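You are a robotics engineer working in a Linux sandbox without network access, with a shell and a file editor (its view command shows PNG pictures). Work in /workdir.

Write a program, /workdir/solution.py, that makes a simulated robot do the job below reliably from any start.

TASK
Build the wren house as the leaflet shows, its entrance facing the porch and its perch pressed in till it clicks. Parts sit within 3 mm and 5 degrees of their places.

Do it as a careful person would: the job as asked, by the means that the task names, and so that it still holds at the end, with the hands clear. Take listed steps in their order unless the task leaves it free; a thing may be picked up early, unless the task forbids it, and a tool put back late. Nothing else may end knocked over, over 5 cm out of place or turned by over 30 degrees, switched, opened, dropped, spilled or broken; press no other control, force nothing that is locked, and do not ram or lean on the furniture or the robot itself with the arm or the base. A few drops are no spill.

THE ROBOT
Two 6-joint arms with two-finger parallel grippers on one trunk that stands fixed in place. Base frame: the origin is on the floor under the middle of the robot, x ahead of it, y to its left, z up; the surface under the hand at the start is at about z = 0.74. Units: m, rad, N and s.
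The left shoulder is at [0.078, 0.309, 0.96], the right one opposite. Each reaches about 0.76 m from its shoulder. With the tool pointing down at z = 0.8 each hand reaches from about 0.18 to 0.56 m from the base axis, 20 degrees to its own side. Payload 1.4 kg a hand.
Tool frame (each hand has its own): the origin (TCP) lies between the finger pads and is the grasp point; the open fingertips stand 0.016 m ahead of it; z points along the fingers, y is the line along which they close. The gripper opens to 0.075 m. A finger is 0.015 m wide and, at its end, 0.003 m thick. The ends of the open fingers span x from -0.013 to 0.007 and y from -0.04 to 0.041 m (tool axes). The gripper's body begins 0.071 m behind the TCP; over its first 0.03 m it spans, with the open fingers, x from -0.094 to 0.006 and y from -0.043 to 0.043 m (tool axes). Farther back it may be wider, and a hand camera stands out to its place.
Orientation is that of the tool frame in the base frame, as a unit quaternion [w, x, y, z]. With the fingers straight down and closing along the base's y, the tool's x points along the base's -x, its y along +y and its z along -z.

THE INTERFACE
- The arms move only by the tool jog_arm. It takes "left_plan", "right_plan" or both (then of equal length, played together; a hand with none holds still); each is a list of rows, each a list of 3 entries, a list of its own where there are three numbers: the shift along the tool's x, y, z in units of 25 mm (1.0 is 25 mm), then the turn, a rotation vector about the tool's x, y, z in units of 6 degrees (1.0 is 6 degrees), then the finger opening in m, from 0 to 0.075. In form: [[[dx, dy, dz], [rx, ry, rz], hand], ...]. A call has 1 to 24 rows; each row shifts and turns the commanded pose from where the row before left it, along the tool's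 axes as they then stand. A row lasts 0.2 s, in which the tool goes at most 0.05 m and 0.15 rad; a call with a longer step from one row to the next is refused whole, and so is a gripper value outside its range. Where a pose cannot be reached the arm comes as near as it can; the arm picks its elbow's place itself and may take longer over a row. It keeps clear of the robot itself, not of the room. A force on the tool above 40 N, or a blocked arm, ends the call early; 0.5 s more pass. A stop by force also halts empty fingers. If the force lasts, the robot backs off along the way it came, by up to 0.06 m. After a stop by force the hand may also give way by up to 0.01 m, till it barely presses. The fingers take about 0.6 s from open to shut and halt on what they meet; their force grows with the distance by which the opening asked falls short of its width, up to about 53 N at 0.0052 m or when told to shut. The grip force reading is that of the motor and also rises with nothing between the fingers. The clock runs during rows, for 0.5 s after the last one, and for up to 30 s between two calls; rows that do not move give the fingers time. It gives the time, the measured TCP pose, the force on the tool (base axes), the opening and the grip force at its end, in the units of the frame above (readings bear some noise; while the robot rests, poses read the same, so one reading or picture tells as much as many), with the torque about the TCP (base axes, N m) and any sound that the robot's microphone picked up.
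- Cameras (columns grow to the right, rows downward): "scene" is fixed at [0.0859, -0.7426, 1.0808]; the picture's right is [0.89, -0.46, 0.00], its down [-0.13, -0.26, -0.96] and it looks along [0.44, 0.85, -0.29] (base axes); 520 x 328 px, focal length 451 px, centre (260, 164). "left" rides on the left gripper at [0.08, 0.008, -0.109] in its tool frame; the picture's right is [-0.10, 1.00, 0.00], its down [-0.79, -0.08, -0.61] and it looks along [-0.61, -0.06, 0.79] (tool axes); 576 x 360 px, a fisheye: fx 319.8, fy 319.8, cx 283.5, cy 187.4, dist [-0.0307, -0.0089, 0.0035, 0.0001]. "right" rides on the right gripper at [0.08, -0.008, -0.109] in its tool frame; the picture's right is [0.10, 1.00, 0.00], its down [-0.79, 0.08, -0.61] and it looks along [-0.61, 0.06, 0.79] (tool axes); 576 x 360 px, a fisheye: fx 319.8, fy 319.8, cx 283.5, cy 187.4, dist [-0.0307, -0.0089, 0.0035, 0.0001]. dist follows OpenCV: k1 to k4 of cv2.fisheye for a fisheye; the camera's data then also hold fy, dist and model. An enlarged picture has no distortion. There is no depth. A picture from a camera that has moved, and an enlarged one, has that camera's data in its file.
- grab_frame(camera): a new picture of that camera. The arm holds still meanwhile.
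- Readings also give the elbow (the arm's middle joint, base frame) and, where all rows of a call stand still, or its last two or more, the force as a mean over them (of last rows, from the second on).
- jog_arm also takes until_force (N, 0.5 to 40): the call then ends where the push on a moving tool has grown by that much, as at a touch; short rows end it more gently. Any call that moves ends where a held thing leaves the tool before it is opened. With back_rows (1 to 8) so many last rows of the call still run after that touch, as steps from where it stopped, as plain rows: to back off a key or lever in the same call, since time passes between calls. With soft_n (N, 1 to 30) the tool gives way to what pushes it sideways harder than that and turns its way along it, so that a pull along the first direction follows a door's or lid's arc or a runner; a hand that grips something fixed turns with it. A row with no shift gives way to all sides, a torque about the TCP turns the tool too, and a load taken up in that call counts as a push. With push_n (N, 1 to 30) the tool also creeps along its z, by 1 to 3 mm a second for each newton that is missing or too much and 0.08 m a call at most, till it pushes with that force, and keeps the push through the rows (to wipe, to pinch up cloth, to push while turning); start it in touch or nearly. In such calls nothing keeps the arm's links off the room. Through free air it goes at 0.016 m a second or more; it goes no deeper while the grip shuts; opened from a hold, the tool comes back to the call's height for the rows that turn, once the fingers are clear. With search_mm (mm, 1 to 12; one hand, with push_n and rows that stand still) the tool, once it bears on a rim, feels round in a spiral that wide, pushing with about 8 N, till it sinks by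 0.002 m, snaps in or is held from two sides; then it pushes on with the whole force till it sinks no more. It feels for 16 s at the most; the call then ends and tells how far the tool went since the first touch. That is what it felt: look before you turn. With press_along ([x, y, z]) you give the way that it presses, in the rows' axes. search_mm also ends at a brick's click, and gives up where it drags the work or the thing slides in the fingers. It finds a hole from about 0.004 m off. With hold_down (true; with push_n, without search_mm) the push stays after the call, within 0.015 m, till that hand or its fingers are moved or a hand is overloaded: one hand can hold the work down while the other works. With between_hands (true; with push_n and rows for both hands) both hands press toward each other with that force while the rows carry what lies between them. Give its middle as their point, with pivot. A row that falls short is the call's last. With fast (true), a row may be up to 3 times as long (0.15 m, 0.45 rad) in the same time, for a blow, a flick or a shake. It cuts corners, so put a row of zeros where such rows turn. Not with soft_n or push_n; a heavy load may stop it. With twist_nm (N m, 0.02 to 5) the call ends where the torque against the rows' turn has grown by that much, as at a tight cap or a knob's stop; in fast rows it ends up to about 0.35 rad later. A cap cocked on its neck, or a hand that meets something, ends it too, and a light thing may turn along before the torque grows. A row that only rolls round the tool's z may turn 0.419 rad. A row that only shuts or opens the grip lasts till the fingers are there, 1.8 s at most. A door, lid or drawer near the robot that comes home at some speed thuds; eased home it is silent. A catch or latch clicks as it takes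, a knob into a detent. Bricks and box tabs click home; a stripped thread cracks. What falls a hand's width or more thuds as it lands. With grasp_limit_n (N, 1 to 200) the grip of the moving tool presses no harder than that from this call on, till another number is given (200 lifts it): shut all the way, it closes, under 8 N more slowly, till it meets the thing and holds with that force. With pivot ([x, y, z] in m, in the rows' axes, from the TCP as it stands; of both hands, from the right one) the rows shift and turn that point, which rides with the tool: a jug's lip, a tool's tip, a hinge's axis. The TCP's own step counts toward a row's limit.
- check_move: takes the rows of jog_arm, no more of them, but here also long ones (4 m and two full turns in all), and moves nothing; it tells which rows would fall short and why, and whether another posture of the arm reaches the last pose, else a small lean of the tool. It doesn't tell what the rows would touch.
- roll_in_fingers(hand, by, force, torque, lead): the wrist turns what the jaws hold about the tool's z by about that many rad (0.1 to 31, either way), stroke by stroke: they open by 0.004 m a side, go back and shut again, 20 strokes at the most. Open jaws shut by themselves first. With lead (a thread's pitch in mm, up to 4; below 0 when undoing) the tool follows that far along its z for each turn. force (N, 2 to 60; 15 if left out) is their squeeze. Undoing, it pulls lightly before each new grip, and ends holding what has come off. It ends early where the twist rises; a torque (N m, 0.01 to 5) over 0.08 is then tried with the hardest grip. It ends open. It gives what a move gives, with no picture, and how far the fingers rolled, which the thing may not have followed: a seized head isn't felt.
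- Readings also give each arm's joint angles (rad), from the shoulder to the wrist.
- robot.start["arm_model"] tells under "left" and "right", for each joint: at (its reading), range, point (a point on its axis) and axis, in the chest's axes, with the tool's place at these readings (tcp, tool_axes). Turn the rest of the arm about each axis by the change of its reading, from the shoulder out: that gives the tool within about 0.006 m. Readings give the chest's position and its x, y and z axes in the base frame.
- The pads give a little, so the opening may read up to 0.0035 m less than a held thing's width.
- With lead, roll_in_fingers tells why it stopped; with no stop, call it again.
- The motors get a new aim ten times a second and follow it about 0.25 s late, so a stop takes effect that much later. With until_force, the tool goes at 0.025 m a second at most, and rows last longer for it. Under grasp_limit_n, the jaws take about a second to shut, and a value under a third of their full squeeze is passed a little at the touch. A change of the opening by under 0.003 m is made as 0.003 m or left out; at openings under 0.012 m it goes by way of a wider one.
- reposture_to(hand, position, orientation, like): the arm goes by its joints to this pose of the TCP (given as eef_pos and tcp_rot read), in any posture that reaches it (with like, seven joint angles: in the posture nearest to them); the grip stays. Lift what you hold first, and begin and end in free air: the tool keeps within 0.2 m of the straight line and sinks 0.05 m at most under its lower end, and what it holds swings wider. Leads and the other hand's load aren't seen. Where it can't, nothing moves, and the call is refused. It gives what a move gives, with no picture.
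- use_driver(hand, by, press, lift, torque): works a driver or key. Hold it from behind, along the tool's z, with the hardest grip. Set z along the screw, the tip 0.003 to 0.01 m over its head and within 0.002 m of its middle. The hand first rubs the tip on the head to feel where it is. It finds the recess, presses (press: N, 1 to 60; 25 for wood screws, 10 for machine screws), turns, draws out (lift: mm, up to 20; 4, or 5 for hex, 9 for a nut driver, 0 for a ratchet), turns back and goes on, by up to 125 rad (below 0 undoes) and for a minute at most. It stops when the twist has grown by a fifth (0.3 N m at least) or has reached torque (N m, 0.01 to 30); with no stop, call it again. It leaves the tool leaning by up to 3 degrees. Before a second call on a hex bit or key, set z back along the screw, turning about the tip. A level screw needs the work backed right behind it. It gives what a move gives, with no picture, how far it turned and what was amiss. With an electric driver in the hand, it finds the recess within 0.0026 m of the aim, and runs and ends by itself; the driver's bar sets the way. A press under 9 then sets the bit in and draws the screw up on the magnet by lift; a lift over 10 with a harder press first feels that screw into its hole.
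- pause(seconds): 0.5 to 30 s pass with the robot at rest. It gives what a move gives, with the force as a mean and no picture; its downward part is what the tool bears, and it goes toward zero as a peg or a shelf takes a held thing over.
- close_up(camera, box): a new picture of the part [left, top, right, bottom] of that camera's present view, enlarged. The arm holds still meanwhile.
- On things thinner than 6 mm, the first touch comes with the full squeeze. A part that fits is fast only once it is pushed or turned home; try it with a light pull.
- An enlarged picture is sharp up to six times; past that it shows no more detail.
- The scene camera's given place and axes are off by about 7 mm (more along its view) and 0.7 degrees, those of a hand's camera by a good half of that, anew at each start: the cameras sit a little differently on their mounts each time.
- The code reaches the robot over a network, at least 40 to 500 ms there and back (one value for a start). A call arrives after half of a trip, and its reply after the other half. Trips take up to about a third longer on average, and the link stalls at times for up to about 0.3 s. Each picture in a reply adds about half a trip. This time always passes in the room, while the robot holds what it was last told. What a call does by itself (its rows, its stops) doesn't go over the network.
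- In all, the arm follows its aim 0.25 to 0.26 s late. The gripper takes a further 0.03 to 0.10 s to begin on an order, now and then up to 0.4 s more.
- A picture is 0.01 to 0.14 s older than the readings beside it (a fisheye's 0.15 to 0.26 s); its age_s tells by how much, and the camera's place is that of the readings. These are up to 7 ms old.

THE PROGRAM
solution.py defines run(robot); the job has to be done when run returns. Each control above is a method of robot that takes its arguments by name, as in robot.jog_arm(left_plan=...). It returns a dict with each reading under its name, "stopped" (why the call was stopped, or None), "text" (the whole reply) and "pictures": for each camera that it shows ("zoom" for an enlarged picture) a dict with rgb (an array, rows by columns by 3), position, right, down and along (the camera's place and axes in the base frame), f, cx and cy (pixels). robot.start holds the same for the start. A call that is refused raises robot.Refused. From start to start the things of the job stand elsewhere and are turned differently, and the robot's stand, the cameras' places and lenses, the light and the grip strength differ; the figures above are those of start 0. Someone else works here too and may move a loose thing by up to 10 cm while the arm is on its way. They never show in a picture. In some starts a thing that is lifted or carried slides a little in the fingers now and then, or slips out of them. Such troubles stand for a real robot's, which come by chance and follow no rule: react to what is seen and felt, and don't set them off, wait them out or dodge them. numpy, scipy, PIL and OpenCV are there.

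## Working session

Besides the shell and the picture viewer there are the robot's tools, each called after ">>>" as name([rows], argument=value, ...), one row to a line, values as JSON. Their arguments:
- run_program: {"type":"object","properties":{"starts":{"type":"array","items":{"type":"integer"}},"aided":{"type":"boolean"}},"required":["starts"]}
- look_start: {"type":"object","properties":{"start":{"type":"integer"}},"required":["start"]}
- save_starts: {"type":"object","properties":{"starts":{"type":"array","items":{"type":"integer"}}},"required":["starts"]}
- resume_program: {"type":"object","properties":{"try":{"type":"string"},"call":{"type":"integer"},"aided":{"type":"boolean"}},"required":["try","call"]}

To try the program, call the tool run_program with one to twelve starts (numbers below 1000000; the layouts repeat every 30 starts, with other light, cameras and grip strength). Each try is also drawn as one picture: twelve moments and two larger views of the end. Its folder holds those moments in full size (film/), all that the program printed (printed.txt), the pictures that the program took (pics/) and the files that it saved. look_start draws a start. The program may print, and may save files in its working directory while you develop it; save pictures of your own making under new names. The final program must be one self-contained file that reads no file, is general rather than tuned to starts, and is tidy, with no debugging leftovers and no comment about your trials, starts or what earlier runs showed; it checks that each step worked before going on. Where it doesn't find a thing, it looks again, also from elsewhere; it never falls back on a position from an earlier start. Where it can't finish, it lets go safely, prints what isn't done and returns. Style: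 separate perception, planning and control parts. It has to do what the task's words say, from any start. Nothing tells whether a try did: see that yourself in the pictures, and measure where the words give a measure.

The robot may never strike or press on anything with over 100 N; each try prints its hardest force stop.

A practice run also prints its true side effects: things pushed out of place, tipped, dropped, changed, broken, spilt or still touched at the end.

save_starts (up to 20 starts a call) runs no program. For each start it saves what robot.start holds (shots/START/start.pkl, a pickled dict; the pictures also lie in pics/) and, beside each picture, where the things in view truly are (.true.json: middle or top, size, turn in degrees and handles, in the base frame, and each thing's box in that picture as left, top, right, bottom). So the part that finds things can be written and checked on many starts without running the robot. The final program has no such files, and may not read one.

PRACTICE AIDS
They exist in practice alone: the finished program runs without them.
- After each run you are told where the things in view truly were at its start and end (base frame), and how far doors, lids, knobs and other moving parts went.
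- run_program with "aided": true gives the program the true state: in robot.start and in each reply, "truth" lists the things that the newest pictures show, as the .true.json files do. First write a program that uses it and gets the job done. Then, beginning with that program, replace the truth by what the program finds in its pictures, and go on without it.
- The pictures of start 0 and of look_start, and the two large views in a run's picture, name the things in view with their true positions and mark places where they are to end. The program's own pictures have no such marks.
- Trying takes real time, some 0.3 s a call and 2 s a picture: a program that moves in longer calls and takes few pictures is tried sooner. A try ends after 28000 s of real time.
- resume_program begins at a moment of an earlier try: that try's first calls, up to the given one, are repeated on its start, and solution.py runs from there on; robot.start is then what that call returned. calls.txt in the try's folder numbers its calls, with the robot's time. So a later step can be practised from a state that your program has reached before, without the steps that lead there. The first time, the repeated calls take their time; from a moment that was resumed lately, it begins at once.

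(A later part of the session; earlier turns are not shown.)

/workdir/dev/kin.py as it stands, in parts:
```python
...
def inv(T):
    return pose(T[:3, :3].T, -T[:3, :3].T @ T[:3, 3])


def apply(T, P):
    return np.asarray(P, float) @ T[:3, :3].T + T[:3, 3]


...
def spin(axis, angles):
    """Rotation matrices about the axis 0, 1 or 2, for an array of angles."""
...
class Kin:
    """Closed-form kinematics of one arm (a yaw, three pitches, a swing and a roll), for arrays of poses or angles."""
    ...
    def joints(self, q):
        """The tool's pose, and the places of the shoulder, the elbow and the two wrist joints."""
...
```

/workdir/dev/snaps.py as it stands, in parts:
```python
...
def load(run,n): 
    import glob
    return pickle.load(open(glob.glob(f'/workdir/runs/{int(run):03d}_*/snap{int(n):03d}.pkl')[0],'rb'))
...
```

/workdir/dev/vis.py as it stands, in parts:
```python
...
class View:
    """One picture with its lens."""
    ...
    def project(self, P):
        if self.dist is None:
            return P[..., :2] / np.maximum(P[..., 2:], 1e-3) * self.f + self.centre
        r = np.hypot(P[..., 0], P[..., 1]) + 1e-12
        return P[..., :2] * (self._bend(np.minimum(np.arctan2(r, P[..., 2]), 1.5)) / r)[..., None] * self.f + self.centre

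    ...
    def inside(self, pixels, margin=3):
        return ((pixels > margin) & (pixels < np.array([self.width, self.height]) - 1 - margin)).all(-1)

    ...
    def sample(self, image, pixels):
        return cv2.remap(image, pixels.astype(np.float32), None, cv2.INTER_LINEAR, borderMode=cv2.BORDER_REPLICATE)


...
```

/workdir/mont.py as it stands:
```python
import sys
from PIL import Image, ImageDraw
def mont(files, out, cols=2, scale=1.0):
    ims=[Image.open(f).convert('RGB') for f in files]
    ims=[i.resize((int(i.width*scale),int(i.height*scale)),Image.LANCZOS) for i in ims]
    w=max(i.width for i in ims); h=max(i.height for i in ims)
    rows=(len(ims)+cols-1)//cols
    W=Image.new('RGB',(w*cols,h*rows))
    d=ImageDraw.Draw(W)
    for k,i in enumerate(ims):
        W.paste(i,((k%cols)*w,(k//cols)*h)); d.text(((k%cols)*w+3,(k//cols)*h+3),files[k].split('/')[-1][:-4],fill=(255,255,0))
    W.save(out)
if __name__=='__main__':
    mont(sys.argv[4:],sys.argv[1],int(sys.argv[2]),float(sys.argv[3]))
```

```bash
cd /workdir/dev; cat parts0.py explore.py draw.py snaps.py fing2.py; cat ../solution.py
```

```text
from shapes import *
def floor(p):
    s=Shape(); y0=p['fy0']
    s.prism(rect(-75,75,y0,y0+170),-18,0,'xyz','orange')
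    for sg in (-1,1):
        s.opening([(x,sg*p['gy']+y,0) for x,y in rect(-p['gl']/2,p['gl']/2,-p['sw']/2,p['sw']/2)],np.array([0,0,1.]),'orange')
        s.opening([(sg*p['wx']+x,y,0) for x,y in rect(-p['sw']/2,p['sw']/2,-p['wl']/2,p['wl']/2)],np.array([0,0,1.]),'orange')
    return s.done()
def gable(p,ring=False):
    s=Shape()
    a=np.radians(p['slope']); top=p['gh']+(55-p['flat'])*np.tan(a)
    s.prism([(-55,0),(55,0),(55,p['gh']),(p['flat'],top),(-p['flat'],top),(-55,p['gh'])],-5,5,'xzy','red')
    r=p['pr']
    s.rod((0,0,top),(0,0,1),[(0,r),(139-top-1,r),(139-top,r-1)],'wood')
    for sg in (-1,1):
        s.rod((sg*p['px'],0,p['gh']+(55-p['px'])*np.tan(a)),(sg*np.sin(a),0,np.cos(a)),[(0,r),(p['pl']-1,r),(p['pl'],r-1)],'wood')
    if ring:
        s.hole(np.array([p['hx'],-5,p['hz']]),np.array([0,-1.,0]),p['hr'],'red')
    return s.done()
def wall(p):
    s=Shape(); s.prism(rect(-44,44,0,91),-5,5,'xzy','cream'); return s.done()
def panel(p):
    s=Shape(); t=p['pt']
    s.prism(rect(-39,39,-76,76),0,t,'xyz','teal')
    s.prism(rect(p['b0'],p['b1'],-p['bw']/2,p['bw']/2),t,20,'xyz','teal',skip=('lo',),spacing=2)
    for sg in (-1,1): s.hole(np.array([p['phx'],sg*p['phy'],t]),np.array([0,0,1.]),p['phr'],'teal')
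    return s.done()
def beam(p):
    s=Shape(); t=p['bt']
    s.prism(rect(-23,23,-80,80),18-t,18,'xyz','orange')
    s.prism(rect(-p['kw']/2,p['kw']/2,-p['kl']/2,p['kl']/2),0,18-t,'xyz','orange',skip=('hi',))
    for sg in (-1,1): s.hole(np.array([0,sg*p['bhy'],18]),np.array([0,0,1.]),p['bhr'],'orange')
    return s.done()
P0=dict(fy0=-100,gy=50,gl=58,sw=12,wx=50,wl=42,slope=38,gh=92,flat=12,pr=3,px=36,pl=12,hx=0,hz=38,hr=4,
  pt=9,b0=-38,b1=18,bw=14,phx=16,phy=50,phr=4,bt=8,kw=20,kl=160,bhy=50,bhr=4)
import numpy as np, pickle, time
from kin import *
class Ex:
    def __init__(s, robot):
        s.robot=robot; s.r=robot.start; s.n=0; s.log=[]
        st=pickle.load(open('/workdir/shots/0/start.pkl','rb')) if 'arm_model' not in robot.start else robot.start
        s.kin={h:Kin(st,h) for h in ('left','right')}
        s.gap={h:min(0.075,s.r[h+'_finger_gap']) for h in ('left','right')}
    def T(s,h): return quat_pose(s.r[h+'_eef_pos'],s.r[h+'_tcp_rot'])
    def q(s,h): return np.array(s.r[h+'_joint angles'])[Kin.JOINTS]
    def rows(s,h,T0,T1,step=0.04):
        D=inv(T0)@T1; w=rotvec(D[:3,:3])
        n=int(max(1,np.ceil(np.linalg.norm(D[:3,3])/step),np.ceil(np.linalg.norm(w)/0.14)))
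        out=[];P=np.eye(4)
        for i in range(1,n+1):
            Q=pose(rot(w*i/n),D[:3,3]*i/n); d=inv(P)@Q; P=Q
            out.append([(d[:3,3]/0.025).tolist(),(rotvec(d[:3,:3])/np.radians(6)).tolist(),s.gap[h]])
        return out
    def jog(s,h,rows,**kw):
        for i in range(0,len(rows),24):
            s.r=s.robot.jog_arm(**{h+'_plan':rows[i:i+24]},**kw)
            if s.r['stopped']: print('STOP',s.r['stopped']); break
        return s.r
    def go(s,h,T,step=0.04,**kw):
        s.jog(h,s.rows(h,s.T(h),T,step),**kw)
        D=inv(s.T(h))@T
        print('go',h,'err mm',np.round(D[:3,3]*1000,1),'deg',np.round(np.degrees(rotvec(D[:3,:3])),1),'q',s.q(h),'F',s.r[h+'_force'], s.r.get('sound',''))
    def grip(s,h,g,**kw):
        s.gap[h]=g; s.jog(h,[[[0,0,0],[0,0,0],g]],**kw); print('grip',s.r[h+'_finger_gap'],s.r[h+'_gripper_force'])
    def snap(s,cam,box=None,tag=''):
        r=s.robot.grab_frame(camera=cam) if box is None else s.robot.close_up(camera=cam,box=box)
        p=r['pictures'][cam if box is None else 'zoom']
        s.n+=1
        rec=dict(pic=p,cam=cam,box=box,tag=tag,reading={k:v for k,v in s.r.items() if k not in('pictures','text')},truth=r.get('truth'))
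        pickle.dump(rec,open(f'snap{s.n:03d}.pkl','wb'))
        return p
def cam_in_tool(start,h):
    p=start['pictures'][h]
    C=pose(np.array([p['right'],p['down'],p['along']]).T,p['position'])
    return inv(quat_pose(start[h+'_eef_pos'],start[h+'_tcp_rot']))@C
def view_pose(X,target,az,el,dist):
    """tool pose such that camera looks at target from azimuth az (direction of view), el below horizontal"""
    a,e=np.radians(az),np.radians(el)
    al=np.array([np.cos(a)*np.cos(e),np.sin(a)*np.cos(e),-np.sin(e)])
    rt=np.array([-np.sin(a),np.cos(a),0]); dn=np.cross(al,rt)
    return pose(np.array([rt,dn,al]).T,np.array(target)-dist*al)@inv(X)
import cv2,numpy as np
def draw(view,fits,scale=1.0):
    im=cv2.resize(np.clip(view.rgb,0,255).astype(np.uint8),None,fx=scale,fy=scale,interpolation=cv2.INTER_CUBIC)
    for f in fits:
        for o in f.outlines:
            if o.view is not view: continue
            miss,w,_=o.match(f.pose,1.0)
            from kin import apply
            px=view.project(apply(f.pose,o.points))
            for p,m,ww in zip(px,miss,w):
                c=(0,255,0) if abs(m)<1.2 and ww>0.03 else (255,0,255)
                cv2.circle(im,tuple(np.round(((p+0.5)*scale-0.5)*16).astype(int)),14,c,-1,cv2.LINE_AA,4)
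    return im
import sys,pickle
from PIL import Image, ImageDraw
def mont(ims,out,cols,scale=1.0,labels=None):
    ims=[Image.fromarray(i) for i in ims]
    ims=[i.resize((int(i.width*scale),int(i.height*scale)),Image.LANCZOS) for i in ims]
    w=max(i.width for i in ims); h=max(i.height for i in ims)
    rows=(len(ims)+cols-1)//cols
    W=Image.new('RGB',(w*cols,h*rows)); d=ImageDraw.Draw(W)
    for k,i in enumerate(ims):
        W.paste(i,((k%cols)*w,(k//cols)*h))
        if labels: d.text(((k%cols)*w+3,(k//cols)*h+3),str(labels[k]),fill=(255,255,0))
    W.save(out)
def load(run,n): 
    import glob
    return pickle.load(open(glob.glob(f'/workdir/runs/{int(run):03d}_*/snap{int(n):03d}.pkl')[0],'rb'))
if __name__=='__main__':
    ns=sys.argv[5:]
    mont([load(sys.argv[4],n)['pic']['rgb'] for n in ns],sys.argv[1],int(sys.argv[2]),float(sys.argv[3]),ns)
from calib import *
from explore import cam_in_tool
def fingers(p,gap):
    s=Shape(); g=gap*500
    for sg in (-1,1):
        s.solid([(0,sg*(g+1),0),(0.1,sg*(g+1),0),(0,sg*(g+1.1),0),(0,sg*(g+1),0.1)])
        def at(x,t,z): return (x,sg*(g+t),z)
        s.edge(at(p['x0'],p['t0'],13),at(p['x1'],p['t1'],-8),(1,0,0),(0,sg,3),'dark',count=20)
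        s.edge(at(p['x2'],p['t2'],-14),at(p['x3'],p['t3'],-38),(1,0,0),(0,sg,3),'dark',count=24)
        s.edge(at(p['x0'],0.7,p['zt']),at(p['x0'],1.9,p['zt']),(1,0,0),(0,0,1),'dark',count=8)
        if g>20: s.edge(at(p['b0'],p['i0'],12),at(p['b1'],p['i1'],-25),(0,-sg,0),(-1,0,1),'dark',count=30)
    return s.done()
if __name__=='__main__':
    from scipy.optimize import least_squares
    p=dict(x0=6,x1=6,x2=6,x3=6,t0=2.9,t1=7,t2=8.8,t3=19,zt=15.7,b0=-8,b1=-34,i0=0,i1=0)
    names=['x1','x2','x3','t0','t1','t2','t3','b0','b1','i0','i1']
    cams=[]
    for d in sorted(glob.glob('/workdir/runs/010_*')):
        st,tr=truths(d)
        for h in ('left','right'):
            vs=[]
            for fn in sorted(glob.glob(d+'/snap*.pkl')):
                r=pickle.load(open(fn,'rb'))
                if r['cam']==h and r['tag']=='finger': vs.append((View(r['pic'],bench_cast(r['pic']['rgb'])),r['reading'][h+'_finger_gap']))
            X=cam_in_tool(st,h); X=pose(Rotation.from_matrix(X[:3,:3]).as_matrix(),X[:3,3]); cams.append([X,vs,inv(X)])
    I=np.eye(4)
    for c in cams:
        v,gap=c[1][0]; g=[(fingers(p,gap),I)]
        c[2]=Fit([v],g,slide_to_fit(v,g,c[2],degrees=5),prior=inv(c[0]),information=spread(8,0.4),reaches=(20,14,7,4)).pose
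    from scipy.spatial import cKDTree
    for it in range(8):
        n=len(names); H=np.zeros((n+6*len(cams),)*2); b=np.zeros(len(H)); H[:n,:n]=np.eye(n)*0.1; allm=[]
        for i,c in enumerate(cams):
            sl=slice(n+6*i,n+6*i+6); L=spread(6,0.4); H[sl,sl]+=L; b[sl]-=L@twist_of(c[0]@c[2])
            for v,gap in c[1]:
                s=fingers(p,gap); ds=np.array([(fingers({**p,k:p[k]+0.01},gap).points-s.points)/0.01 for k in names])
                o=Outline(v,[(s,I)],c[2]); o.search(8 if it<3 else 4); miss,w,J=o.match(c[2],3 if it<3 else 1.2); idx=cKDTree(s.points).query(o.points)[1]
                A=np.zeros((len(miss),len(H))); A[:,:n]=np.einsum('ni,kni->nk',J[:,:3],ds[:,idx]); A[:,sl]=J
                H+=(A.T*w)@A; b+=(A.T*w)@miss; allm.append((np.median(np.abs(miss)),(np.abs(miss)<1.2).mean()))
        x=np.linalg.solve(H,b)
        for k,d in zip(names,x): p[k]+=d
        for i,c in enumerate(cams): c[2]=c[2]@twist(x[n+6*i:n+6*i+6])
    print({k:float(round(v,2)) for k,v in p.items()},np.mean(allm,0))
    ims=[]
    for c in cams:
        v,gap=c[1][0]; g=[(fingers(p,gap),I)]
        f=Fit([v],g,slide_to_fit(v,g,inv(c[0]),degrees=5),prior=inv(c[0]),information=spread(8,0.4),reaches=(20,14,7,4,3))
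        print(twist_of(c[0]@c[2])*[1e3,1e3,1e3,57.3,57.3,57.3],'single',twist_of(inv(c[2])@f.pose)*[1e3,1e3,1e3,57.3,57.3,57.3],f.share,[g for v,g in c[1]])
    for v,gap in cams[1][1][:4]: ims.append(draw(v,[Fit([v],[(fingers(p,gap),I)],cams[1][2],information=spread(0.01,0.01),reaches=(3,))]))
    ims+=[pickle.load(open(fn,'rb'))['pic']['rgb'][:460] for fn in ('/workdir/runs/010_start2/snap015.pkl','/workdir/runs/010_start8/snap015.pkl')]
    snaps.mont(ims,'/tmp/m.png',3)
import sys; sys.path.insert(0,'/workdir/dev')
from explore import *
import builtins
def run(robot):
    sys.stdout=open('log.txt','w')
    e=Ex(robot)
    tr={}
    for t in robot.start['truth']: tr[t['name']]=t
    pickle.dump({k:v for k,v in robot.start.items()},open('start.pkl','wb'))
    def D(x,y,z,yaw=0,pitch=0): return shift(x,y,z)@turn('z',yaw)@DOWN@turn('y',pitch)
    for h,sg in (('left',1),('right',-1)):
        y=tr['slotted wall board' if h=='left' else 'roof parts board']['centre'][1]+sg*0.2
        e.go(h,D(0.30,y,0.96,sg*20)); e.go(h,D(0.30,y,0.82,sg*20,10))
        for g in (0.075,0.05,0.025,0.0,0.075):
            e.grip(h,g); e.r=robot.pause(seconds=0.5); e.snap(h,[118,60,458,330],'finger')
        e.snap(h,None,'fish')
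        e.go(h,D(0.30,y,0.96,sg*20))
    t=tr['perch']; c=t['centre']
    for yaw,pitch in ((0,-15),(70,0),(-70,0)):
        e.go('right',D(c[0],c[1],0.85,yaw,pitch)); e.r=robot.pause(seconds=0.5); p=e.snap('right',[138,0,438,300],'perch0')
        from vis import View
        v=View(e.snap('right',None,'perchf'),(0,0)); u=v.project(apply(inv(v.given),c))
        e.snap('right',[int(u[0]-50),max(0,int(u[1]-50)),int(u[0]+50),max(0,int(u[1]-50))+100],'perch')
    sys.stdout.flush()
```

View /workdir/start0/pics/000_scene.png

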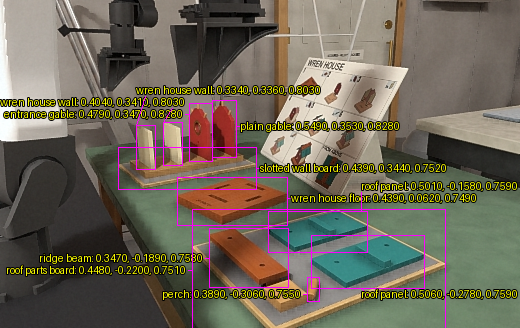

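```bash
cd /workdir; cat shots/0/pics/000_scene.true.json | head -120; ls shots/0 shots/0/pics; cat dev/calib.py dev/kerr2.py; ls runs/010_start2 | head -40
```

```text
{"time_s": 0.0, "things": [{"name": "wren house floor", "centre": [0.439, 0.062, 0.749], "size": [0.15, 0.17, 0.018], "yaw": -75.0, "tilt": 0, "foot_top_z": [0.74, 0.758], "box": [177, 177, 287, 225]}, {"name": "plain gable", "centre": [0.549, 0.353, 0.828], "size": [0.11, 0.153, 0.01], "yaw": -86.0, "tilt": 90, "foot_top_z": [0.751, 0.904], "box": [212, 100, 236, 157]}, {"name": "entrance gable", "centre": [0.479, 0.347, 0.828], "size": [0.11, 0.153, 0.01], "yaw": -86.0, "tilt": 90, "foot_top_z": [0.751, 0.904], "box": [189, 103, 212, 161]}, {"name": "wren house wall", "centre": [0.404, 0.341, 0.803], "size": [0.088, 0.105, 0.01], "yaw": -86.0, "tilt": 90, "foot_top_z": [0.751, 0.856], "box": [163, 122, 182, 165]}, {"name": "roof panel", "centre": [0.501, -0.158, 0.759], "size": [0.078, 0.152, 0.02], "yaw": -87.0, "tilt": 0, "foot_top_z": [0.749, 0.769], "box": [268, 211, 367, 252]}, {"name": "wren house wall", "centre": [0.334, 0.336, 0.803], "size": [0.088, 0.105, 0.01], "yaw": -86.0, "tilt": 90, "foot_top_z": [0.751, 0.856], "box": [136, 125, 155, 169]}, {"name": "roof panel", "centre": [0.506, -0.278, 0.759], "size": [0.078, 0.152, 0.02], "yaw": -87.0, "tilt": 0, "foot_top_z": [0.749, 0.769], "box": [311, 235, 424, 288]}, {"name": "ridge beam", "centre": [0.347, -0.189, 0.758], "size": [0.046, 0.16, 0.018], "yaw": 3.0, "tilt": 0, "foot_top_z": [0.749, 0.767], "box": [209, 228, 288, 287]}, {"name": "perch", "centre": [0.389, -0.306, 0.755], "size": [0.012, 0.012, 0.045], "yaw": -155.0, "tilt": 90, "foot_top_z": [0.749, 0.761], "box": [307, 277, 319, 301]}, {"name": "slotted wall board", "centre": [0.439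, 0.344, 0.752], "size": [0.2, 0.3, 0.025], "yaw": -86.0, "tilt": 0, "foot_top_z": [0.74, 0.765], "box": [118, 147, 256, 189]}, {"name": "roof parts board", "centre": [0.448, -0.22, 0.751], "size": [0.25, 0.3, 0.023], "yaw": -87.0, "tilt": 0, "foot_top_z": [0.74, 0.763], "box": [192, 209, 445, 328]}]}shots/0:
pics
start.pkl

shots/0/pics:
000_left.json
000_left.png
000_left.true.json
000_right.json
000_right.png
000_right.true.json
000_scene.json
000_scene.png
000_scene.true.json
from vis import *; from parts0 import *; from draw import draw; import snaps, glob, pickle, sys
np.set_printoptions(precision=2,suppress=True,linewidth=200)
def W(c,yaw): return shift(*c)@turn('z',yaw)
def truths(d):
    st=pickle.load(open(d+'/start.pkl','rb')); o={}
    for t in st['truth']: o.setdefault(t['name'],[]).append(t)
    return st,o
def pose_of(t):
    c=np.array(t['centre']); n=t['name']
    if n=='wren house floor': return W(c,t['yaw'])@shift(0,0.015,0.009)
    if 'gable' in n or 'wall' in n: return W((c[0],c[1],0.765),t['yaw'])
    if n=='roof panel': return W((c[0],c[1],0.749),t['yaw']+180)
    if n=='ridge beam': return W((c[0],c[1],0.749),t['yaw'])
def bundle(make,p,names,obs,iters=4,reach=4):
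    """obs: list of [view,pose,others]"""
    p=dict(p)
    for it in range(iters):
        s=make(p); ds=[]
        for k in names:
            q=dict(p); q[k]+=0.003; s2=make(q)
            assert len(s2.points)==len(s.points),k
            ds.append((s2.points-s.points)/0.003)
        ds=np.array(ds); from scipy.spatial import cKDTree; tree=cKDTree(s.points)
        H=np.eye(len(names))*0.05; g=np.zeros(len(names)); tot=[]
        for ob in obs:
            v,T,others=ob; f=Fit([v],[(s,np.eye(4))],T,others,reaches=(6,3)); ob[1]=f.pose
            if f.share<0.5 or f.count<80: continue
            o=Outline(v,[(s,np.eye(4))],f.pose,others); R=reach*3 if it<2 else reach; o.search(R)
            miss,w,J=o.match(f.pose,R/2.5); idx=tree.query(o.points)[1]
            Jp=np.einsum('ni,kni->nk',J[:,:3],ds[:,idx])
            A=(J.T*w)@J+spread(30,10); B=(J.T*w)@Jp; 
            H+=(Jp.T*w)@Jp-B.T@np.linalg.solve(A,B); g+=(Jp.T*w)@miss-B.T@np.linalg.solve(A,(J.T*w)@miss); tot.append((f.rms,f.share))
        d=np.linalg.solve(H,g)
        for k,x in zip(names,d): p[k]=round(p[k]+x,3)
    print({k:float(round(p[k],2)) for k in names},np.sqrt(np.diag(np.linalg.inv(H))),len(tot),np.mean(tot,0))
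    return p
if __name__=='__main__':
    p=dict(P0); p.update(phx=11,b0=-39,b1=20)
    sets={'wren house floor':[], 'entrance gable':[], 'plain gable':[],'roof panel':[],'ridge beam':[]}
    mk={'wren house floor':floor,'entrance gable':lambda p:gable(p,True),'plain gable':gable,'roof panel':panel,'ridge beam':beam}
    sh={k:mk[k](p) for k in mk}; ws=wall(p)
    for d in glob.glob('/workdir/runs/009_*'):
        st,tr=truths(d)
        for fn in sorted(glob.glob(d+'/snap*.pkl')):
            r=pickle.load(open(fn,'rb'))
            if r['box'] is None: continue
            v=View(r['pic'],bench_cast(st['pictures'][r['cam']]['rgb']))
            for nm in sets:
                for t in tr.get(nm,[]):
                    T=inv(v.given)@pose_of(t); g=[(sh[nm],np.eye(4))]
                    if T[2,3]<0.05 or np.linalg.norm(T[:3,3])>0.34 or not v.inside(v.project(apply(T,sh[nm].middle)),60): continue
                    T=slide_to_fit(v,g,T); f=Fit([v],g,T)
                    if f.share>0.6: sets[nm].append([v,f.pose,[]])
    print({k:len(v) for k,v in sets.items()})
    pickle.dump(sets,open('/tmp/sets.pkl','wb'))
    for nm,names in (('wren house floor',['fy0','gy','gl','sw','wx','wl']),('entrance gable',['slope','gh','flat','pr','px','pl','hx','hz','hr']),('plain gable',['slope','gh','flat','pr','px','pl']),('roof panel',['pt','b0','b1','bw','phx','phy','phr']),('ridge beam',['bt','bhy','bhr'])):
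        try: bundle(mk[nm],p,names,sets[nm][:50])
        except AssertionError as e: print(nm,'count',e)
from calib import *
from scipy.optimize import least_squares
from explore import cam_in_tool
out=pickle.load(open('/tmp/kerr.pkl','rb'))
def grav(k,q):
    T,P=k.joints(q); a=(q-k.SQUARE)*k.sign; yaw=spin(2,a[0]); 
    ms=[(1.0,(P[0]+P[1])/2,1),(0.7,(P[1]+P[2])/2,2),(0.4,P[2],2),(0.4,P[3],3),(0.7,apply(T,[-0.04,0,-0.1]),5)]
    Rp=yaw@spin(1,a[1:4].sum())
    axes=[np.array([0,0,1.]),yaw[:,1],yaw[:,1],yaw[:,1],-Rp[:,0],T[:3,2]]; pts=[k.base,P[0],P[1],P[2],P[3],P[3]]
    return np.array([sum(np.cross(c-pts[j],[0,0,-9.81*m])@axes[j] for m,c,l in ms if l>=j) for j in range(6)])*k.sign
for mode in ('off','off+cam','off+cam+sag','off+cam+sag+base'):
  print(mode)
  for d,(st,F,data) in out.items():
    ks={h:Kin(st,h) for h in data}; Xs={h:np.mean([inv(T)@g for T,q,g,*_ in data[h]],0) for h in data}
    for h in Xs: Xs[h]=pose(Rotation.from_matrix(Xs[h][:3,:3]).as_matrix(),Xs[h][:3,3])
    pre={h:[(ks[h].ik(g@inv(Xs[h]))[0],M) for T,q,g,M,I,_ in data[h]] for h in data}
    gs={h:[grav(ks[h],q) for q,M in pre[h]] for h in data}
    def res(x,raw=False):
        r=[];Fx=F@twist([x[0],x[1],0,0,0,x[2]])
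        for i,h in enumerate(data):
            y=x[3+24*i:27+24*i]
            for (q,M),g in zip(pre[h],gs[h]):
                P=twist(y[18:24]*('base' in mode))@ks[h].fk(q+y[:6]+y[12:18]*g*('sag' in mode))@Xs[h]@twist(y[6:12]*('cam' in mode))@M
                r.append(twist_of(inv(Fx)@P)*[1e3,1e3,1e3,200,200,200])
        if raw: return np.array(r)
        pr=np.r_[0.001,0.001,0.01,np.tile(np.r_[[0.05]*6,[0.004]*3,[0.007]*3,[0.02]*6,[0.005]*3,[0.01]*3],2)]
        return np.r_[np.ravel(r),0.5*x/pr]
    s=least_squares(res,np.zeros(51),loss='soft_l1'); r=res(s.x,True)
    print(d[-7:],'rms',np.sqrt((r**2).mean(0))*[1,1,1,.286,.286,.286],'max',np.abs(r).max(0)[:3])
    if mode=='off+cam+sag':
        for i in range(2):
            y=s.x[3+24*i:27+24*i]; print('     dq',np.degrees(y[:6]),'cam',y[6:9]*1e3,np.degrees(y[9:12]),'sag deg/Nm',np.degrees(y[12:18]))
calls.txt
film
film.png
log.txt
pics
printed.txt
snap001.pkl
snap002.pkl
snap003.pkl
snap004.pkl
snap005.pkl
snap006.pkl
snap007.pkl
snap008.pkl
snap009.pkl
snap010.pkl
snap011.pkl
snap012.pkl
snap013.pkl
snap014.pkl
snap015.pkl
snap016.pkl
snap017.pkl
snap018.pkl
snap019.pkl
snap020.pkl
snap021.pkl
solution.py
start.pkl
```

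```bash
cd /workdir; cat > /tmp/lay.py <<'E'
import json,glob,pickle,numpy as np
L={}
for s in range(30):
    th={}
    for c in ('scene','left','right'):
        for t in json.load(open(f'shots/{s}/pics/000_{c}.true.json'))['things']:
            th[(t['name'],tuple(t['centre']))]=t
    L[s]=list(th.values())
    st=pickle.load(open(f'shots/{s}/start.pkl','rb'))
    f=lambda n:' '.join('(%d,%d,%d)'%(t['centre'][0]*1e3,t['centre'][1]*1e3,t['yaw']) for t in L[s] if t['name']==n)
    print(s,len(L[s]),'F',f('wren house floor'),'R',f('slotted wall board'),'T',f('roof parts board'),'P',f('roof panel'),'B',f('ridge beam'),'p',f('perch'),'cam',np.round(st['pictures']['scene']['position'],2).tolist())
pickle.dump(L,open('dev/layouts.pkl','wb'))
E
python3 /tmp/lay.py
```

```text
0 11 F (439,62,-75) R (439,344,-86) T (448,-220,-87) P (501,-158,-87) (506,-278,-87) B (347,-189,3) p (389,-306,-155) cam [0.09, -0.74, 1.08]
1 11 F (454,-18,101) R (387,258,-100) T (391,-283,-95) P (451,-229,-95) (481,-355,-116) B (295,-240,-5) p (347,-282,144) cam [0.0, -0.8, 1.16]
2 11 F (368,57,31) R (339,334,-82) T (343,-222,-91) P (374,-161,82) (409,-286,-106) B (244,-185,-1) p (237,-300,89) cam [0.12, -0.78, 1.13]
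3 11 F (530,18,85) R (492,290,-90) T (494,-286,-91) P (533,-181,-10) (515,-367,-63) B (395,-249,-1) p (462,-187,-44) cam [0.0, 0.67, 1.06]
4 11 F (370,94,137) R (338,355,-97) T (342,-170,-90) P (397,-111,-90) (383,-263,-5) B (242,-135,0) p (267,-264,-23) cam [0.19, -0.8, 1.05]
5 12 F (295,151,150) R (342,390,-90) T (345,-170,-89) P (343,-80,14) (427,-259,-54) B (244,-138,1) p (278,-278,85) cam [-0.01, -1.5, 1.41]
6 11 F (525,112,14) R (492,346,-83) T (467,-178,-93) P (559,-82,77) (518,-242,-93) B (390,-85,-141) p (499,-172,100) cam [0.12, 1.12, 1.38]
7 12 F (385,90,21) R (342,382,-103) T (344,-188,-94) P (393,-99,85) (417,-268,171) B (247,-146,-4) p (293,-81,125) cam [0.09, 1.16, 1.39]
8 11 F (439,61,-158) R (442,290,-90) T (436,-299,-96) P (480,-215,17) (485,-365,-96) B (341,-254,-6) p (376,-351,5) cam [0.48, 0.88, 1.17]
9 12 F (285,-22,66) R (337,236,-95) T (336,-309,-93) P (422,-237,90) (440,-387,-118) B (238,-269,-3) p (328,-413,-122) cam [-0.46, -1.43, 1.51]
10 11 F (462,196,26) R (492,440,-90) T (485,-122,-92) P (527,-19,-20) (568,-177,78) B (408,-65,-3) p (394,-225,89) cam [0.26, -0.71, 1.13]
11 11 F (451,11,-80) R (440,324,-90) T (433,-276,-89) P (487,-216,-89) (511,-355,156) B (334,-216,-156) p (365,-377,104) cam [-0.02, -0.77, 1.13]
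12 12 F (389,-2,-41) R (442,240,-90) T (439,-312,-90) P (524,-244,-101) (517,-400,112) B (356,-212,141) p (387,-335,173) cam [-0.15, -0.79, 1.06]
13 12 F (306,92,50) R (337,382,-93) T (338,-206,-94) P (393,-119,57) (419,-306,68) B (234,-128,172) p (267,-302,58) cam [0.1, 0.11, 1.82]
14 11 F (475,39,-149) R (438,347,-90) T (452,-230,-92) P (483,-153,-86) (473,-307,79) B (354,-191,-2) p (423,-229,53) cam [0.04, 1.13, 1.24]
15 11 F (469,113,74) R (388,354,-92) T (376,-249,-84) P (419,-149,-8) (461,-316,89) B (268,-150,-169) p (287,-301,52) cam [0.03, -0.74, 1.12]
16 12 F (508,176,100) R (442,390,-90) T (442,-170,-90) P (500,-114,88) (509,-275,104) B (342,-135,0) p (389,-131,-35) cam [0.09, 0.82, 1.17]
17 12 F (408,97,44) R (338,345,-91) T (338,-216,-91) P (400,-117,-168) (303,-322,151) B (232,-131,-3) p (297,-138,1) cam [0.03, -0.82, 1.08]
18 11 F (479,-6,-68) R (441,302,-88) T (457,-280,-90) P (524,-192,72) (545,-359,-139) B (357,-245,0) p (415,-362,99) cam [-0.22, -0.64, 1.24]
19 12 F (402,89,37) R (389,346,-96) T (394,-228,-84) P (406,-126,-123) (444,-316,-26) B (291,-203,6) p (298,-318,96) cam [-0.44, -1.25, 1.59]
20 12 F (311,17,147) R (339,281,-93) T (346,-259,-91) P (402,-201,-91) (366,-342,-27) B (247,-223,-1) p (304,-199,-47) cam [0.1, 0.76, 1.18]
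21 11 F (403,93,-46) R (442,340,-90) T (434,-219,-93) P (459,-125,-94) (454,-311,-79) B (336,-178,-3) p (412,-225,178) cam [0.15, 0.82, 1.13]
22 11 F (443,167,19) R (489,415,-88) T (498,-124,-88) P (551,-63,-88) (592,-227,53) B (423,-49,14) p (450,-220,20) cam [0.01, -1.03, 1.31]
23 12 F (420,72,-14) R (441,358,-93) T (440,-222,-89) P (470,-127,48) (523,-327,-12) B (339,-189,1) p (393,-249,-138) cam [-0.05, -1.15, 1.17]
24 11 F (474,39,77) R (438,289,-93) T (446,-278,-84) P (477,-180,-2) (507,-333,-84) B (342,-254,6) p (397,-376,-107) cam [0.04, -0.73, 1.22]
25 11 F (290,136,89) R (342,390,-90) T (342,-170,-90) P (397,-111,-90) (366,-231,-108) B (242,-135,0) p (270,-242,11) cam [0.14, 0.9, 1.16]
26 12 F (345,93,36) R (340,400,-88) T (334,-196,-93) P (392,-140,-93) (386,-260,-93) B (245,-131,-30) p (377,-199,-72) cam [0.03, -0.73, 1.11]
27 11 F (456,-4,10) R (441,293,-94) T (449,-282,-87) P (388,-186,100) (545,-359,123) B (353,-316,-81) p (385,-365,-123) cam [0.14, -0.92, 1.11]
28 11 F (477,165,17) R (442,468,-89) T (441,-111,-90) P (453,-35,-177) (532,-206,-119) B (341,-76,0) p (405,-161,-111) cam [0.34, 1.0, 1.15]
29 11 F (391,12,43) R (439,296,-87) T (434,-291,-94) P (460,-218,176) (485,-355,-94) B (336,-249,-4) p (355,-378,50) cam [0.05, -0.8, 1.07]
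```

```bash
cd /workdir; python3 mont.py /tmp/m.png 2 1.8 shots/13/pics/000_scene.png shots/8/pics/000_scene.png shots/5/pics/000_scene.png shots/6/pics/000_scene.png; python3 -c "
import pickle
L=pickle.load(open('dev/layouts.pkl','rb'))
for s in (5,7,9,12,13,16,17,19,20,23,26): print(s,[(t['name'],t['centre'],t['size'],t['yaw']) for t in L[s] if 'leaf' in t['name'] or 'card' in t['name'] or t['name'] not in ('wren house floor','plain gable','entrance gable','wren house wall','roof panel','ridge beam','perch','slotted wall board','roof parts board')])
"
```

```text
5 [('wren house leaflet', [0.654, 0.194, 0.873], [0.42, 0.193, 0.265], -81.0)]
7 [('wren house leaflet', [0.663, 0.069, 0.873], [0.42, 0.193, 0.265], -96.0)]
9 [('wren house leaflet', [0.657, -0.078, 0.873], [0.42, 0.193, 0.265], -90.0)]
12 [('wren house leaflet', [0.747, -0.093, 0.873], [0.42, 0.193, 0.265], -96.0)]
13 [('wren house leaflet', [0.636, 0.046, 0.873], [0.42, 0.193, 0.265], -95.0)]
16 [('wren house leaflet', [0.745, 0.142, 0.873], [0.42, 0.193, 0.265], -93.0)]
17 [('wren house leaflet', [0.669, 0.08, 0.873], [0.42, 0.193, 0.265], -86.0)]
19 [('wren house leaflet', [0.702, 0.108, 0.873], [0.42, 0.193, 0.265], -82.0)]
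20 [('wren house leaflet', [0.634, -0.023, 0.873], [0.42, 0.193, 0.265], -94.0)]
23 [('wren house leaflet', [0.726, 0.181, 0.873], [0.42, 0.193, 0.265], -87.0)]
26 [('wren house leaflet', [0.636, 0.062, 0.873], [0.42, 0.193, 0.265], -85.0)]
```

View /tmp/m.png

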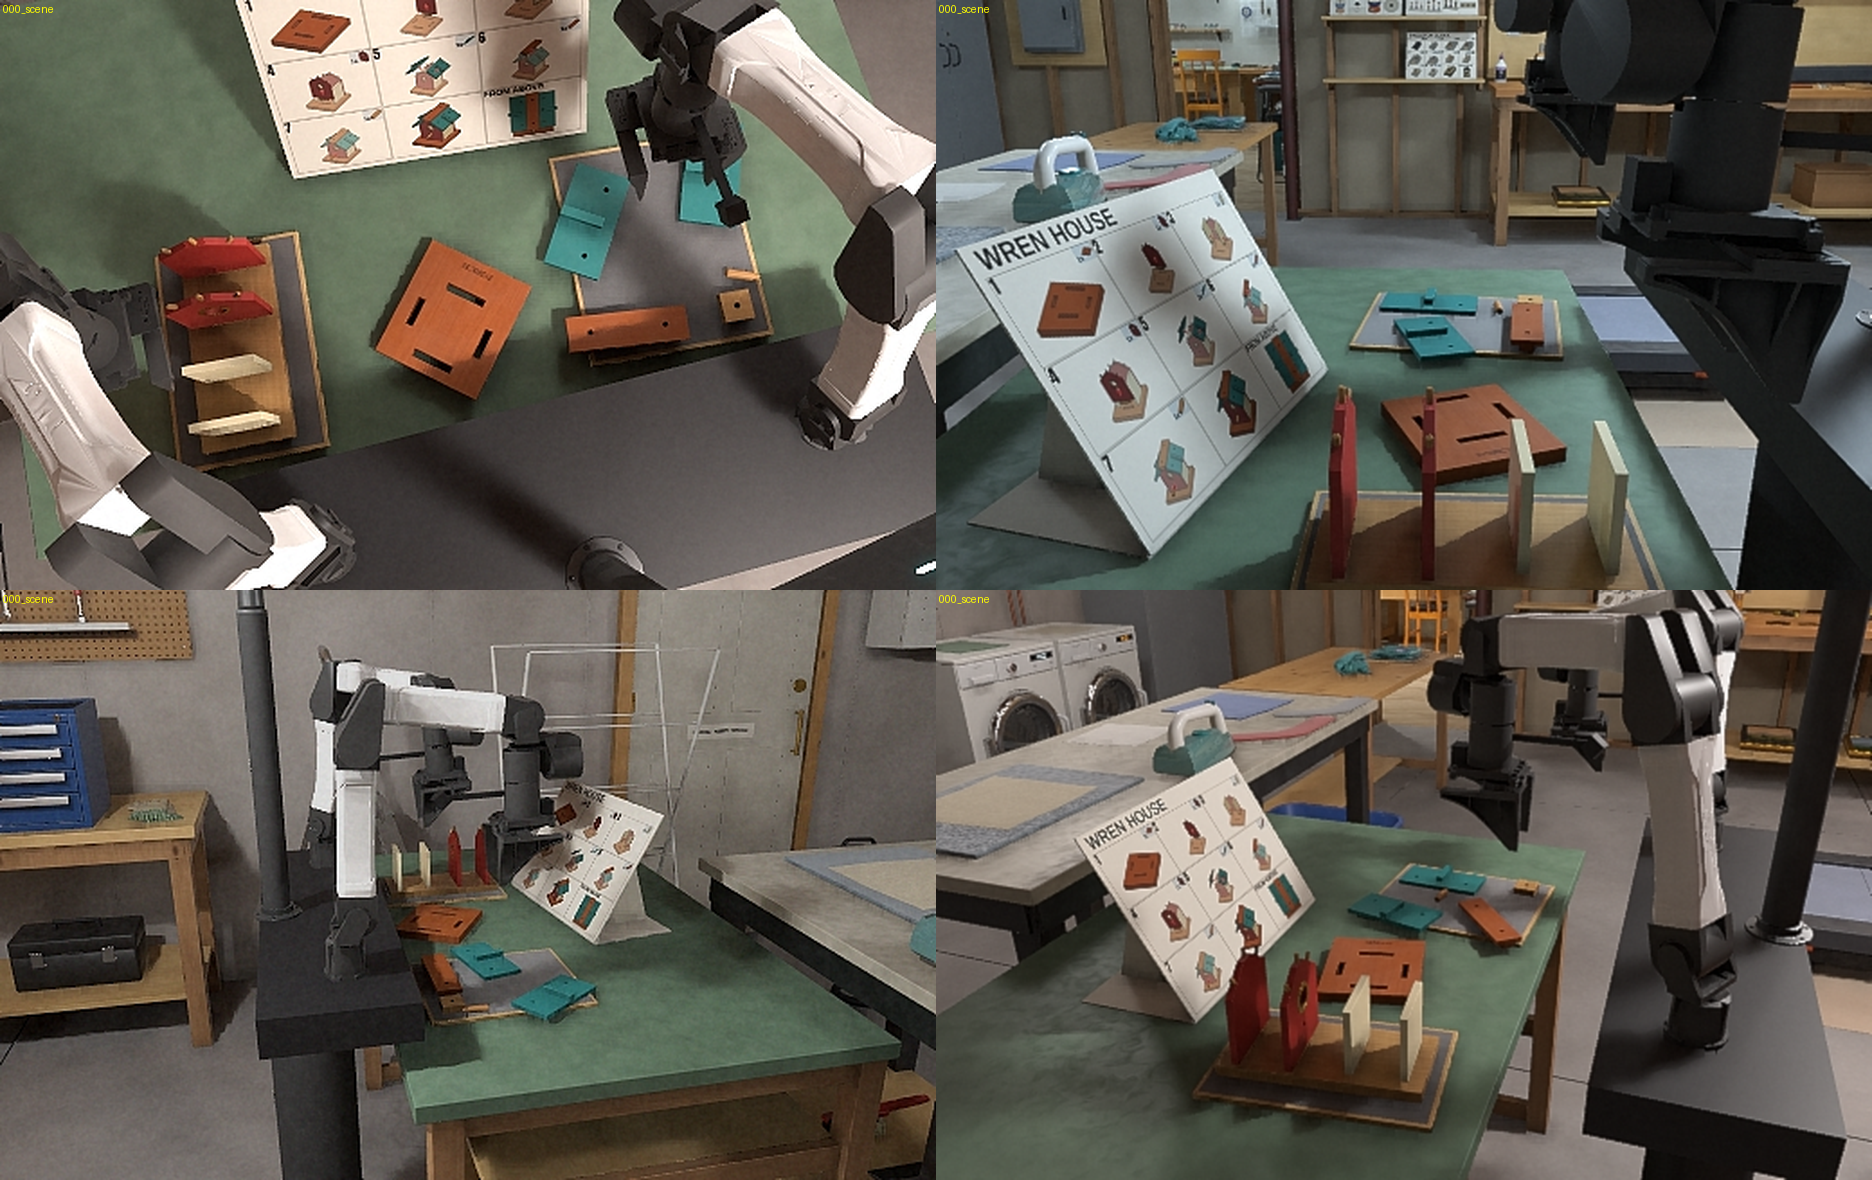

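```bash
cd /workdir/dev; cat > /tmp/top.py <<'E'
import sys; sys.path.insert(0,'/workdir/dev')
from vis import *; import pickle, snaps
def top(s,z,cams=('scene',)):
    st=pickle.load(open(f'/workdir/shots/{s}/start.pkl','rb'))
    xs=np.arange(0.9,-0.2,-0.003); ys=np.arange(0.75,-0.75,-0.003)
    P=np.stack(np.broadcast_arrays(xs[:,None],ys[None],z),-1)
    out=np.zeros(P.shape,np.uint8)
    for c in cams:
        v=View(st['pictures'][c],(0,0)); C=apply(inv(v.given),P); px=v.project(C); ok=v.inside(px,0)&(C[...,2]>0)
        out[ok]=v.sample(v.rgb,px)[ok]
    for x in np.arange(0,0.9,0.1):
        r=int((0.9-x)/0.003); out[r,::3]=255; cv2.putText(out,'%.1f'%x,(2,r),0,0.4,(255,255,0))
    for y in np.arange(-0.6,0.7,0.2):
        r=int((0.75-y)/0.003); out[::3,r]=255
    return out
if __name__=='__main__':
    ss=[5,6,7,8,9,13,19,22,28]
    snaps.mont([top(s,0.74) for s in ss],'/tmp/m.png',3,1.2,ss)
E
python3 /tmp/top.py
```

```text
(no output)
```

View /tmp/m.png

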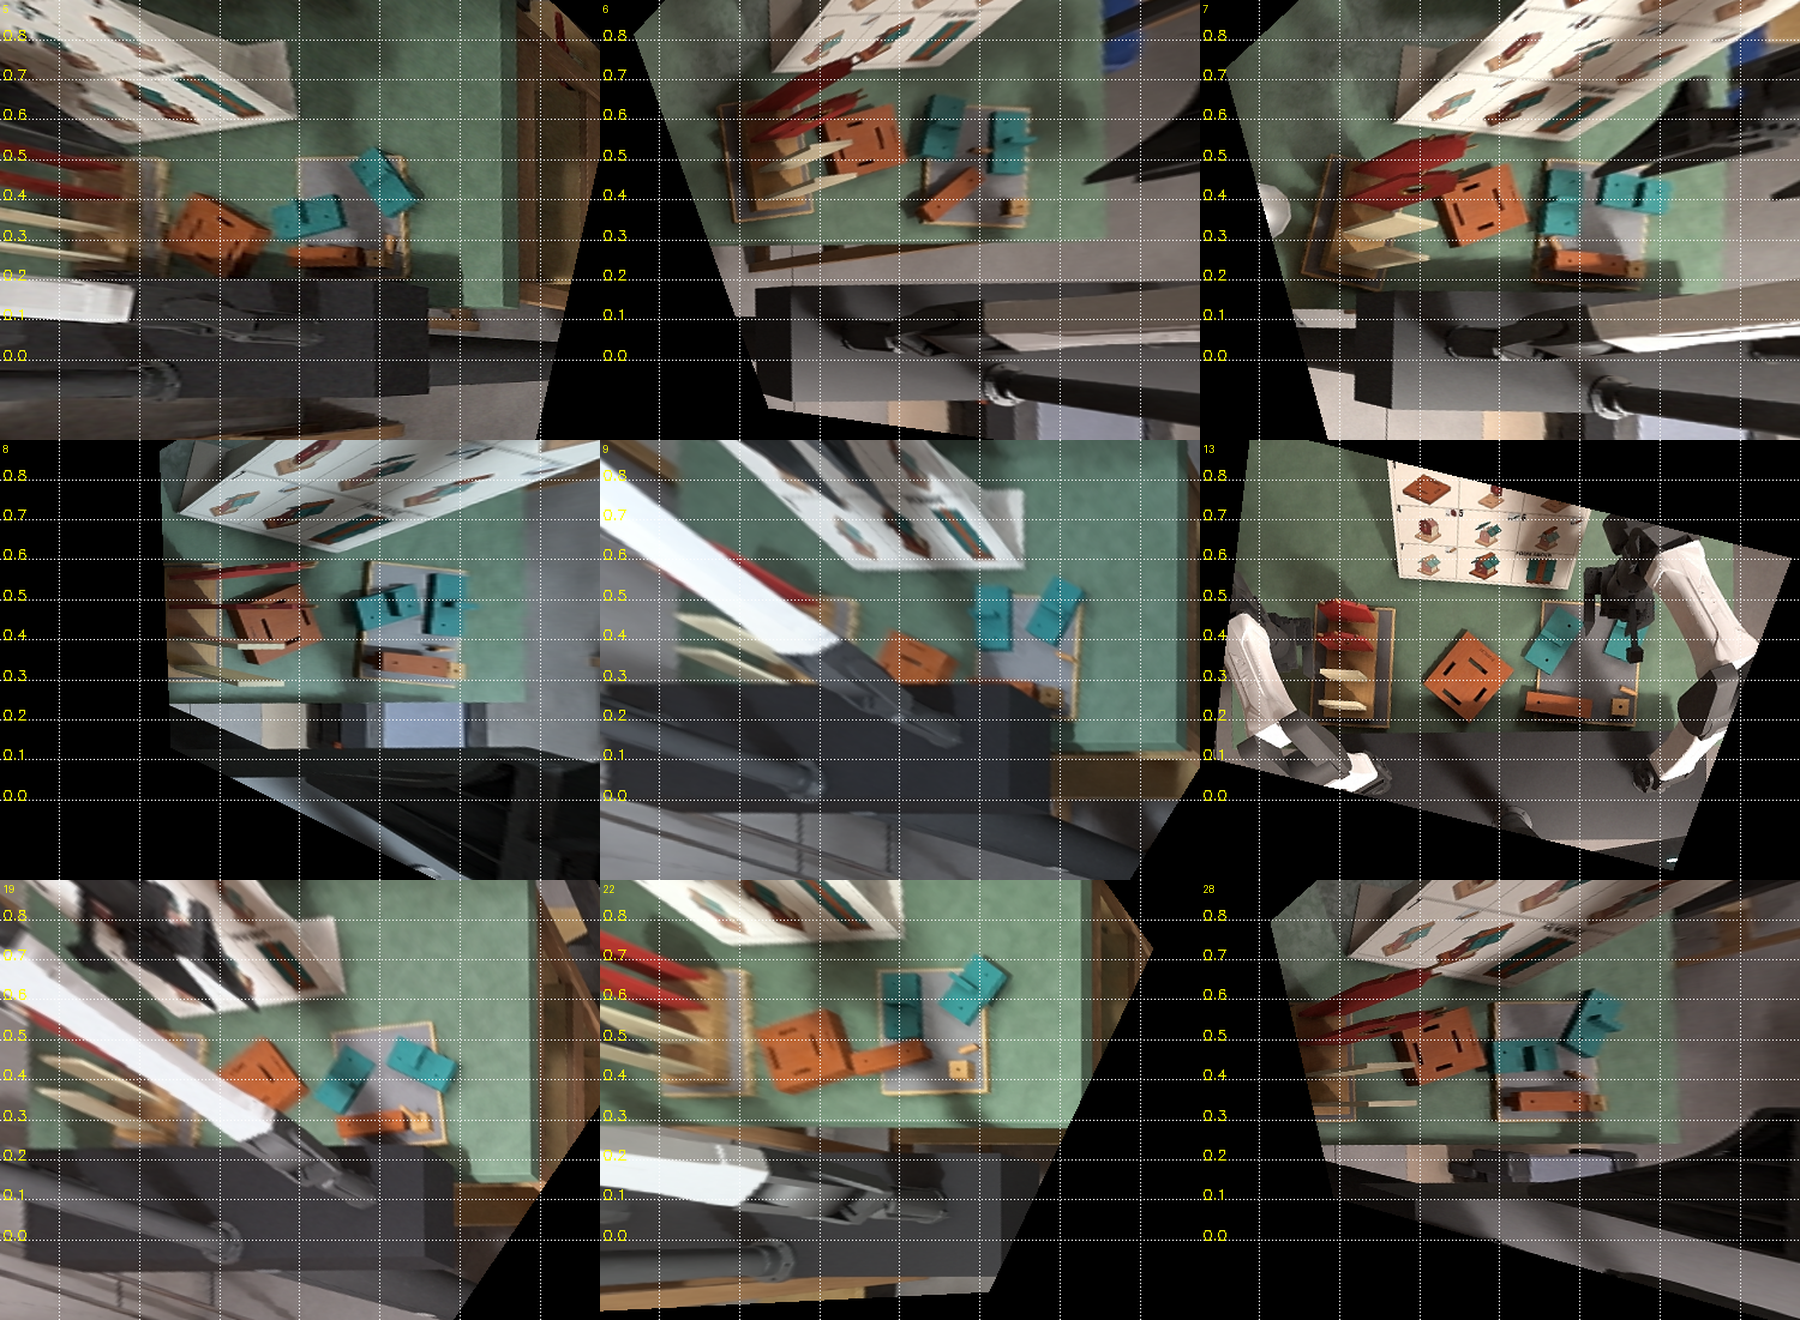

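```bash
cd /workdir/dev; cat > /tmp/ov.py <<'E'
import sys; sys.path.insert(0,'/workdir/dev')
from vis import *; import pickle, snaps
def spheres(k,q):
    T,P=k.joints(q); out=[]
    for p,r in [((-44,0,-130),32),((-44,0,-166),32),((80,0,-109),16),((40,0,-112),8),((-94,-43,-71),2),((-94,43,-71),2),((6,43,-71),2),((6,-43,-71),2),((0,38,16),2),((0,-38,16),2),((-94,60,-60),2),((-94,-60,-60),2),((6,60,-60),2),((6,-60,-60),2)]:
        out.append((apply(T,np.array(p)*1e-3),r*1e-3))
    a=(q-k.SQUARE)*k.sign; R=spin(2,a[0])@spin(1,a[1:4].sum())
    out.append((P[3]+R@[0.055,0,0],0.035)); out.append((P[2],0.035)); out.append((P[1],0.045)); out.append((P[0],0.045))
    Rf=spin(2,a[0])@spin(1,a[1:3].sum())
    for s in (0,0.08,0.16): out.append((P[1]+Rf@[s,0,0.06],0.035))
    return out
ims=[]
for s in [int(a) for a in sys.argv[1:]]:
    st=pickle.load(open(f'/workdir/shots/{s}/start.pkl','rb')); v=View(st['pictures']['scene'],(0,0)); S=1.8
    im=cv2.resize(np.clip(255*(v.rgb/255)**0.6,0,255).astype(np.uint8),None,fx=S,fy=S,interpolation=cv2.INTER_CUBIC); W=inv(v.given)
    for h in ('left','right'):
        k=Kin(st,h)
        for c,r in spheres(k,np.array(st[h+'_joint angles'])[Kin.JOINTS]):
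            C=apply(W,c)
            if C[2]>0.05: cv2.circle(im,tuple(int(x) for x in (v.project(C)+.5)*S),int(r/C[2]*v.f[0]*S),(0,255,0),1)
    cs=[(x,y,z) for x in (-0.1,0.14) for y in (-0.5,0.5) for z in (0.84,0.89)]
    for a in cs:
        for b in cs:
            if sum(i!=j for i,j in zip(a,b))==1:
                C=apply(W,np.linspace(a,b,80))
                for p in v.project(C[C[:,2]>0.05]): cv2.circle(im,tuple(int(x) for x in (p+.5)*S),1,(255,0,255),-1)
    ims.append(im)
snaps.mont(ims,'/tmp/m.png',2,1,sys.argv[1:])
E
python3 /tmp/ov.py 5 6 8 13
```

```text
(no output)
```

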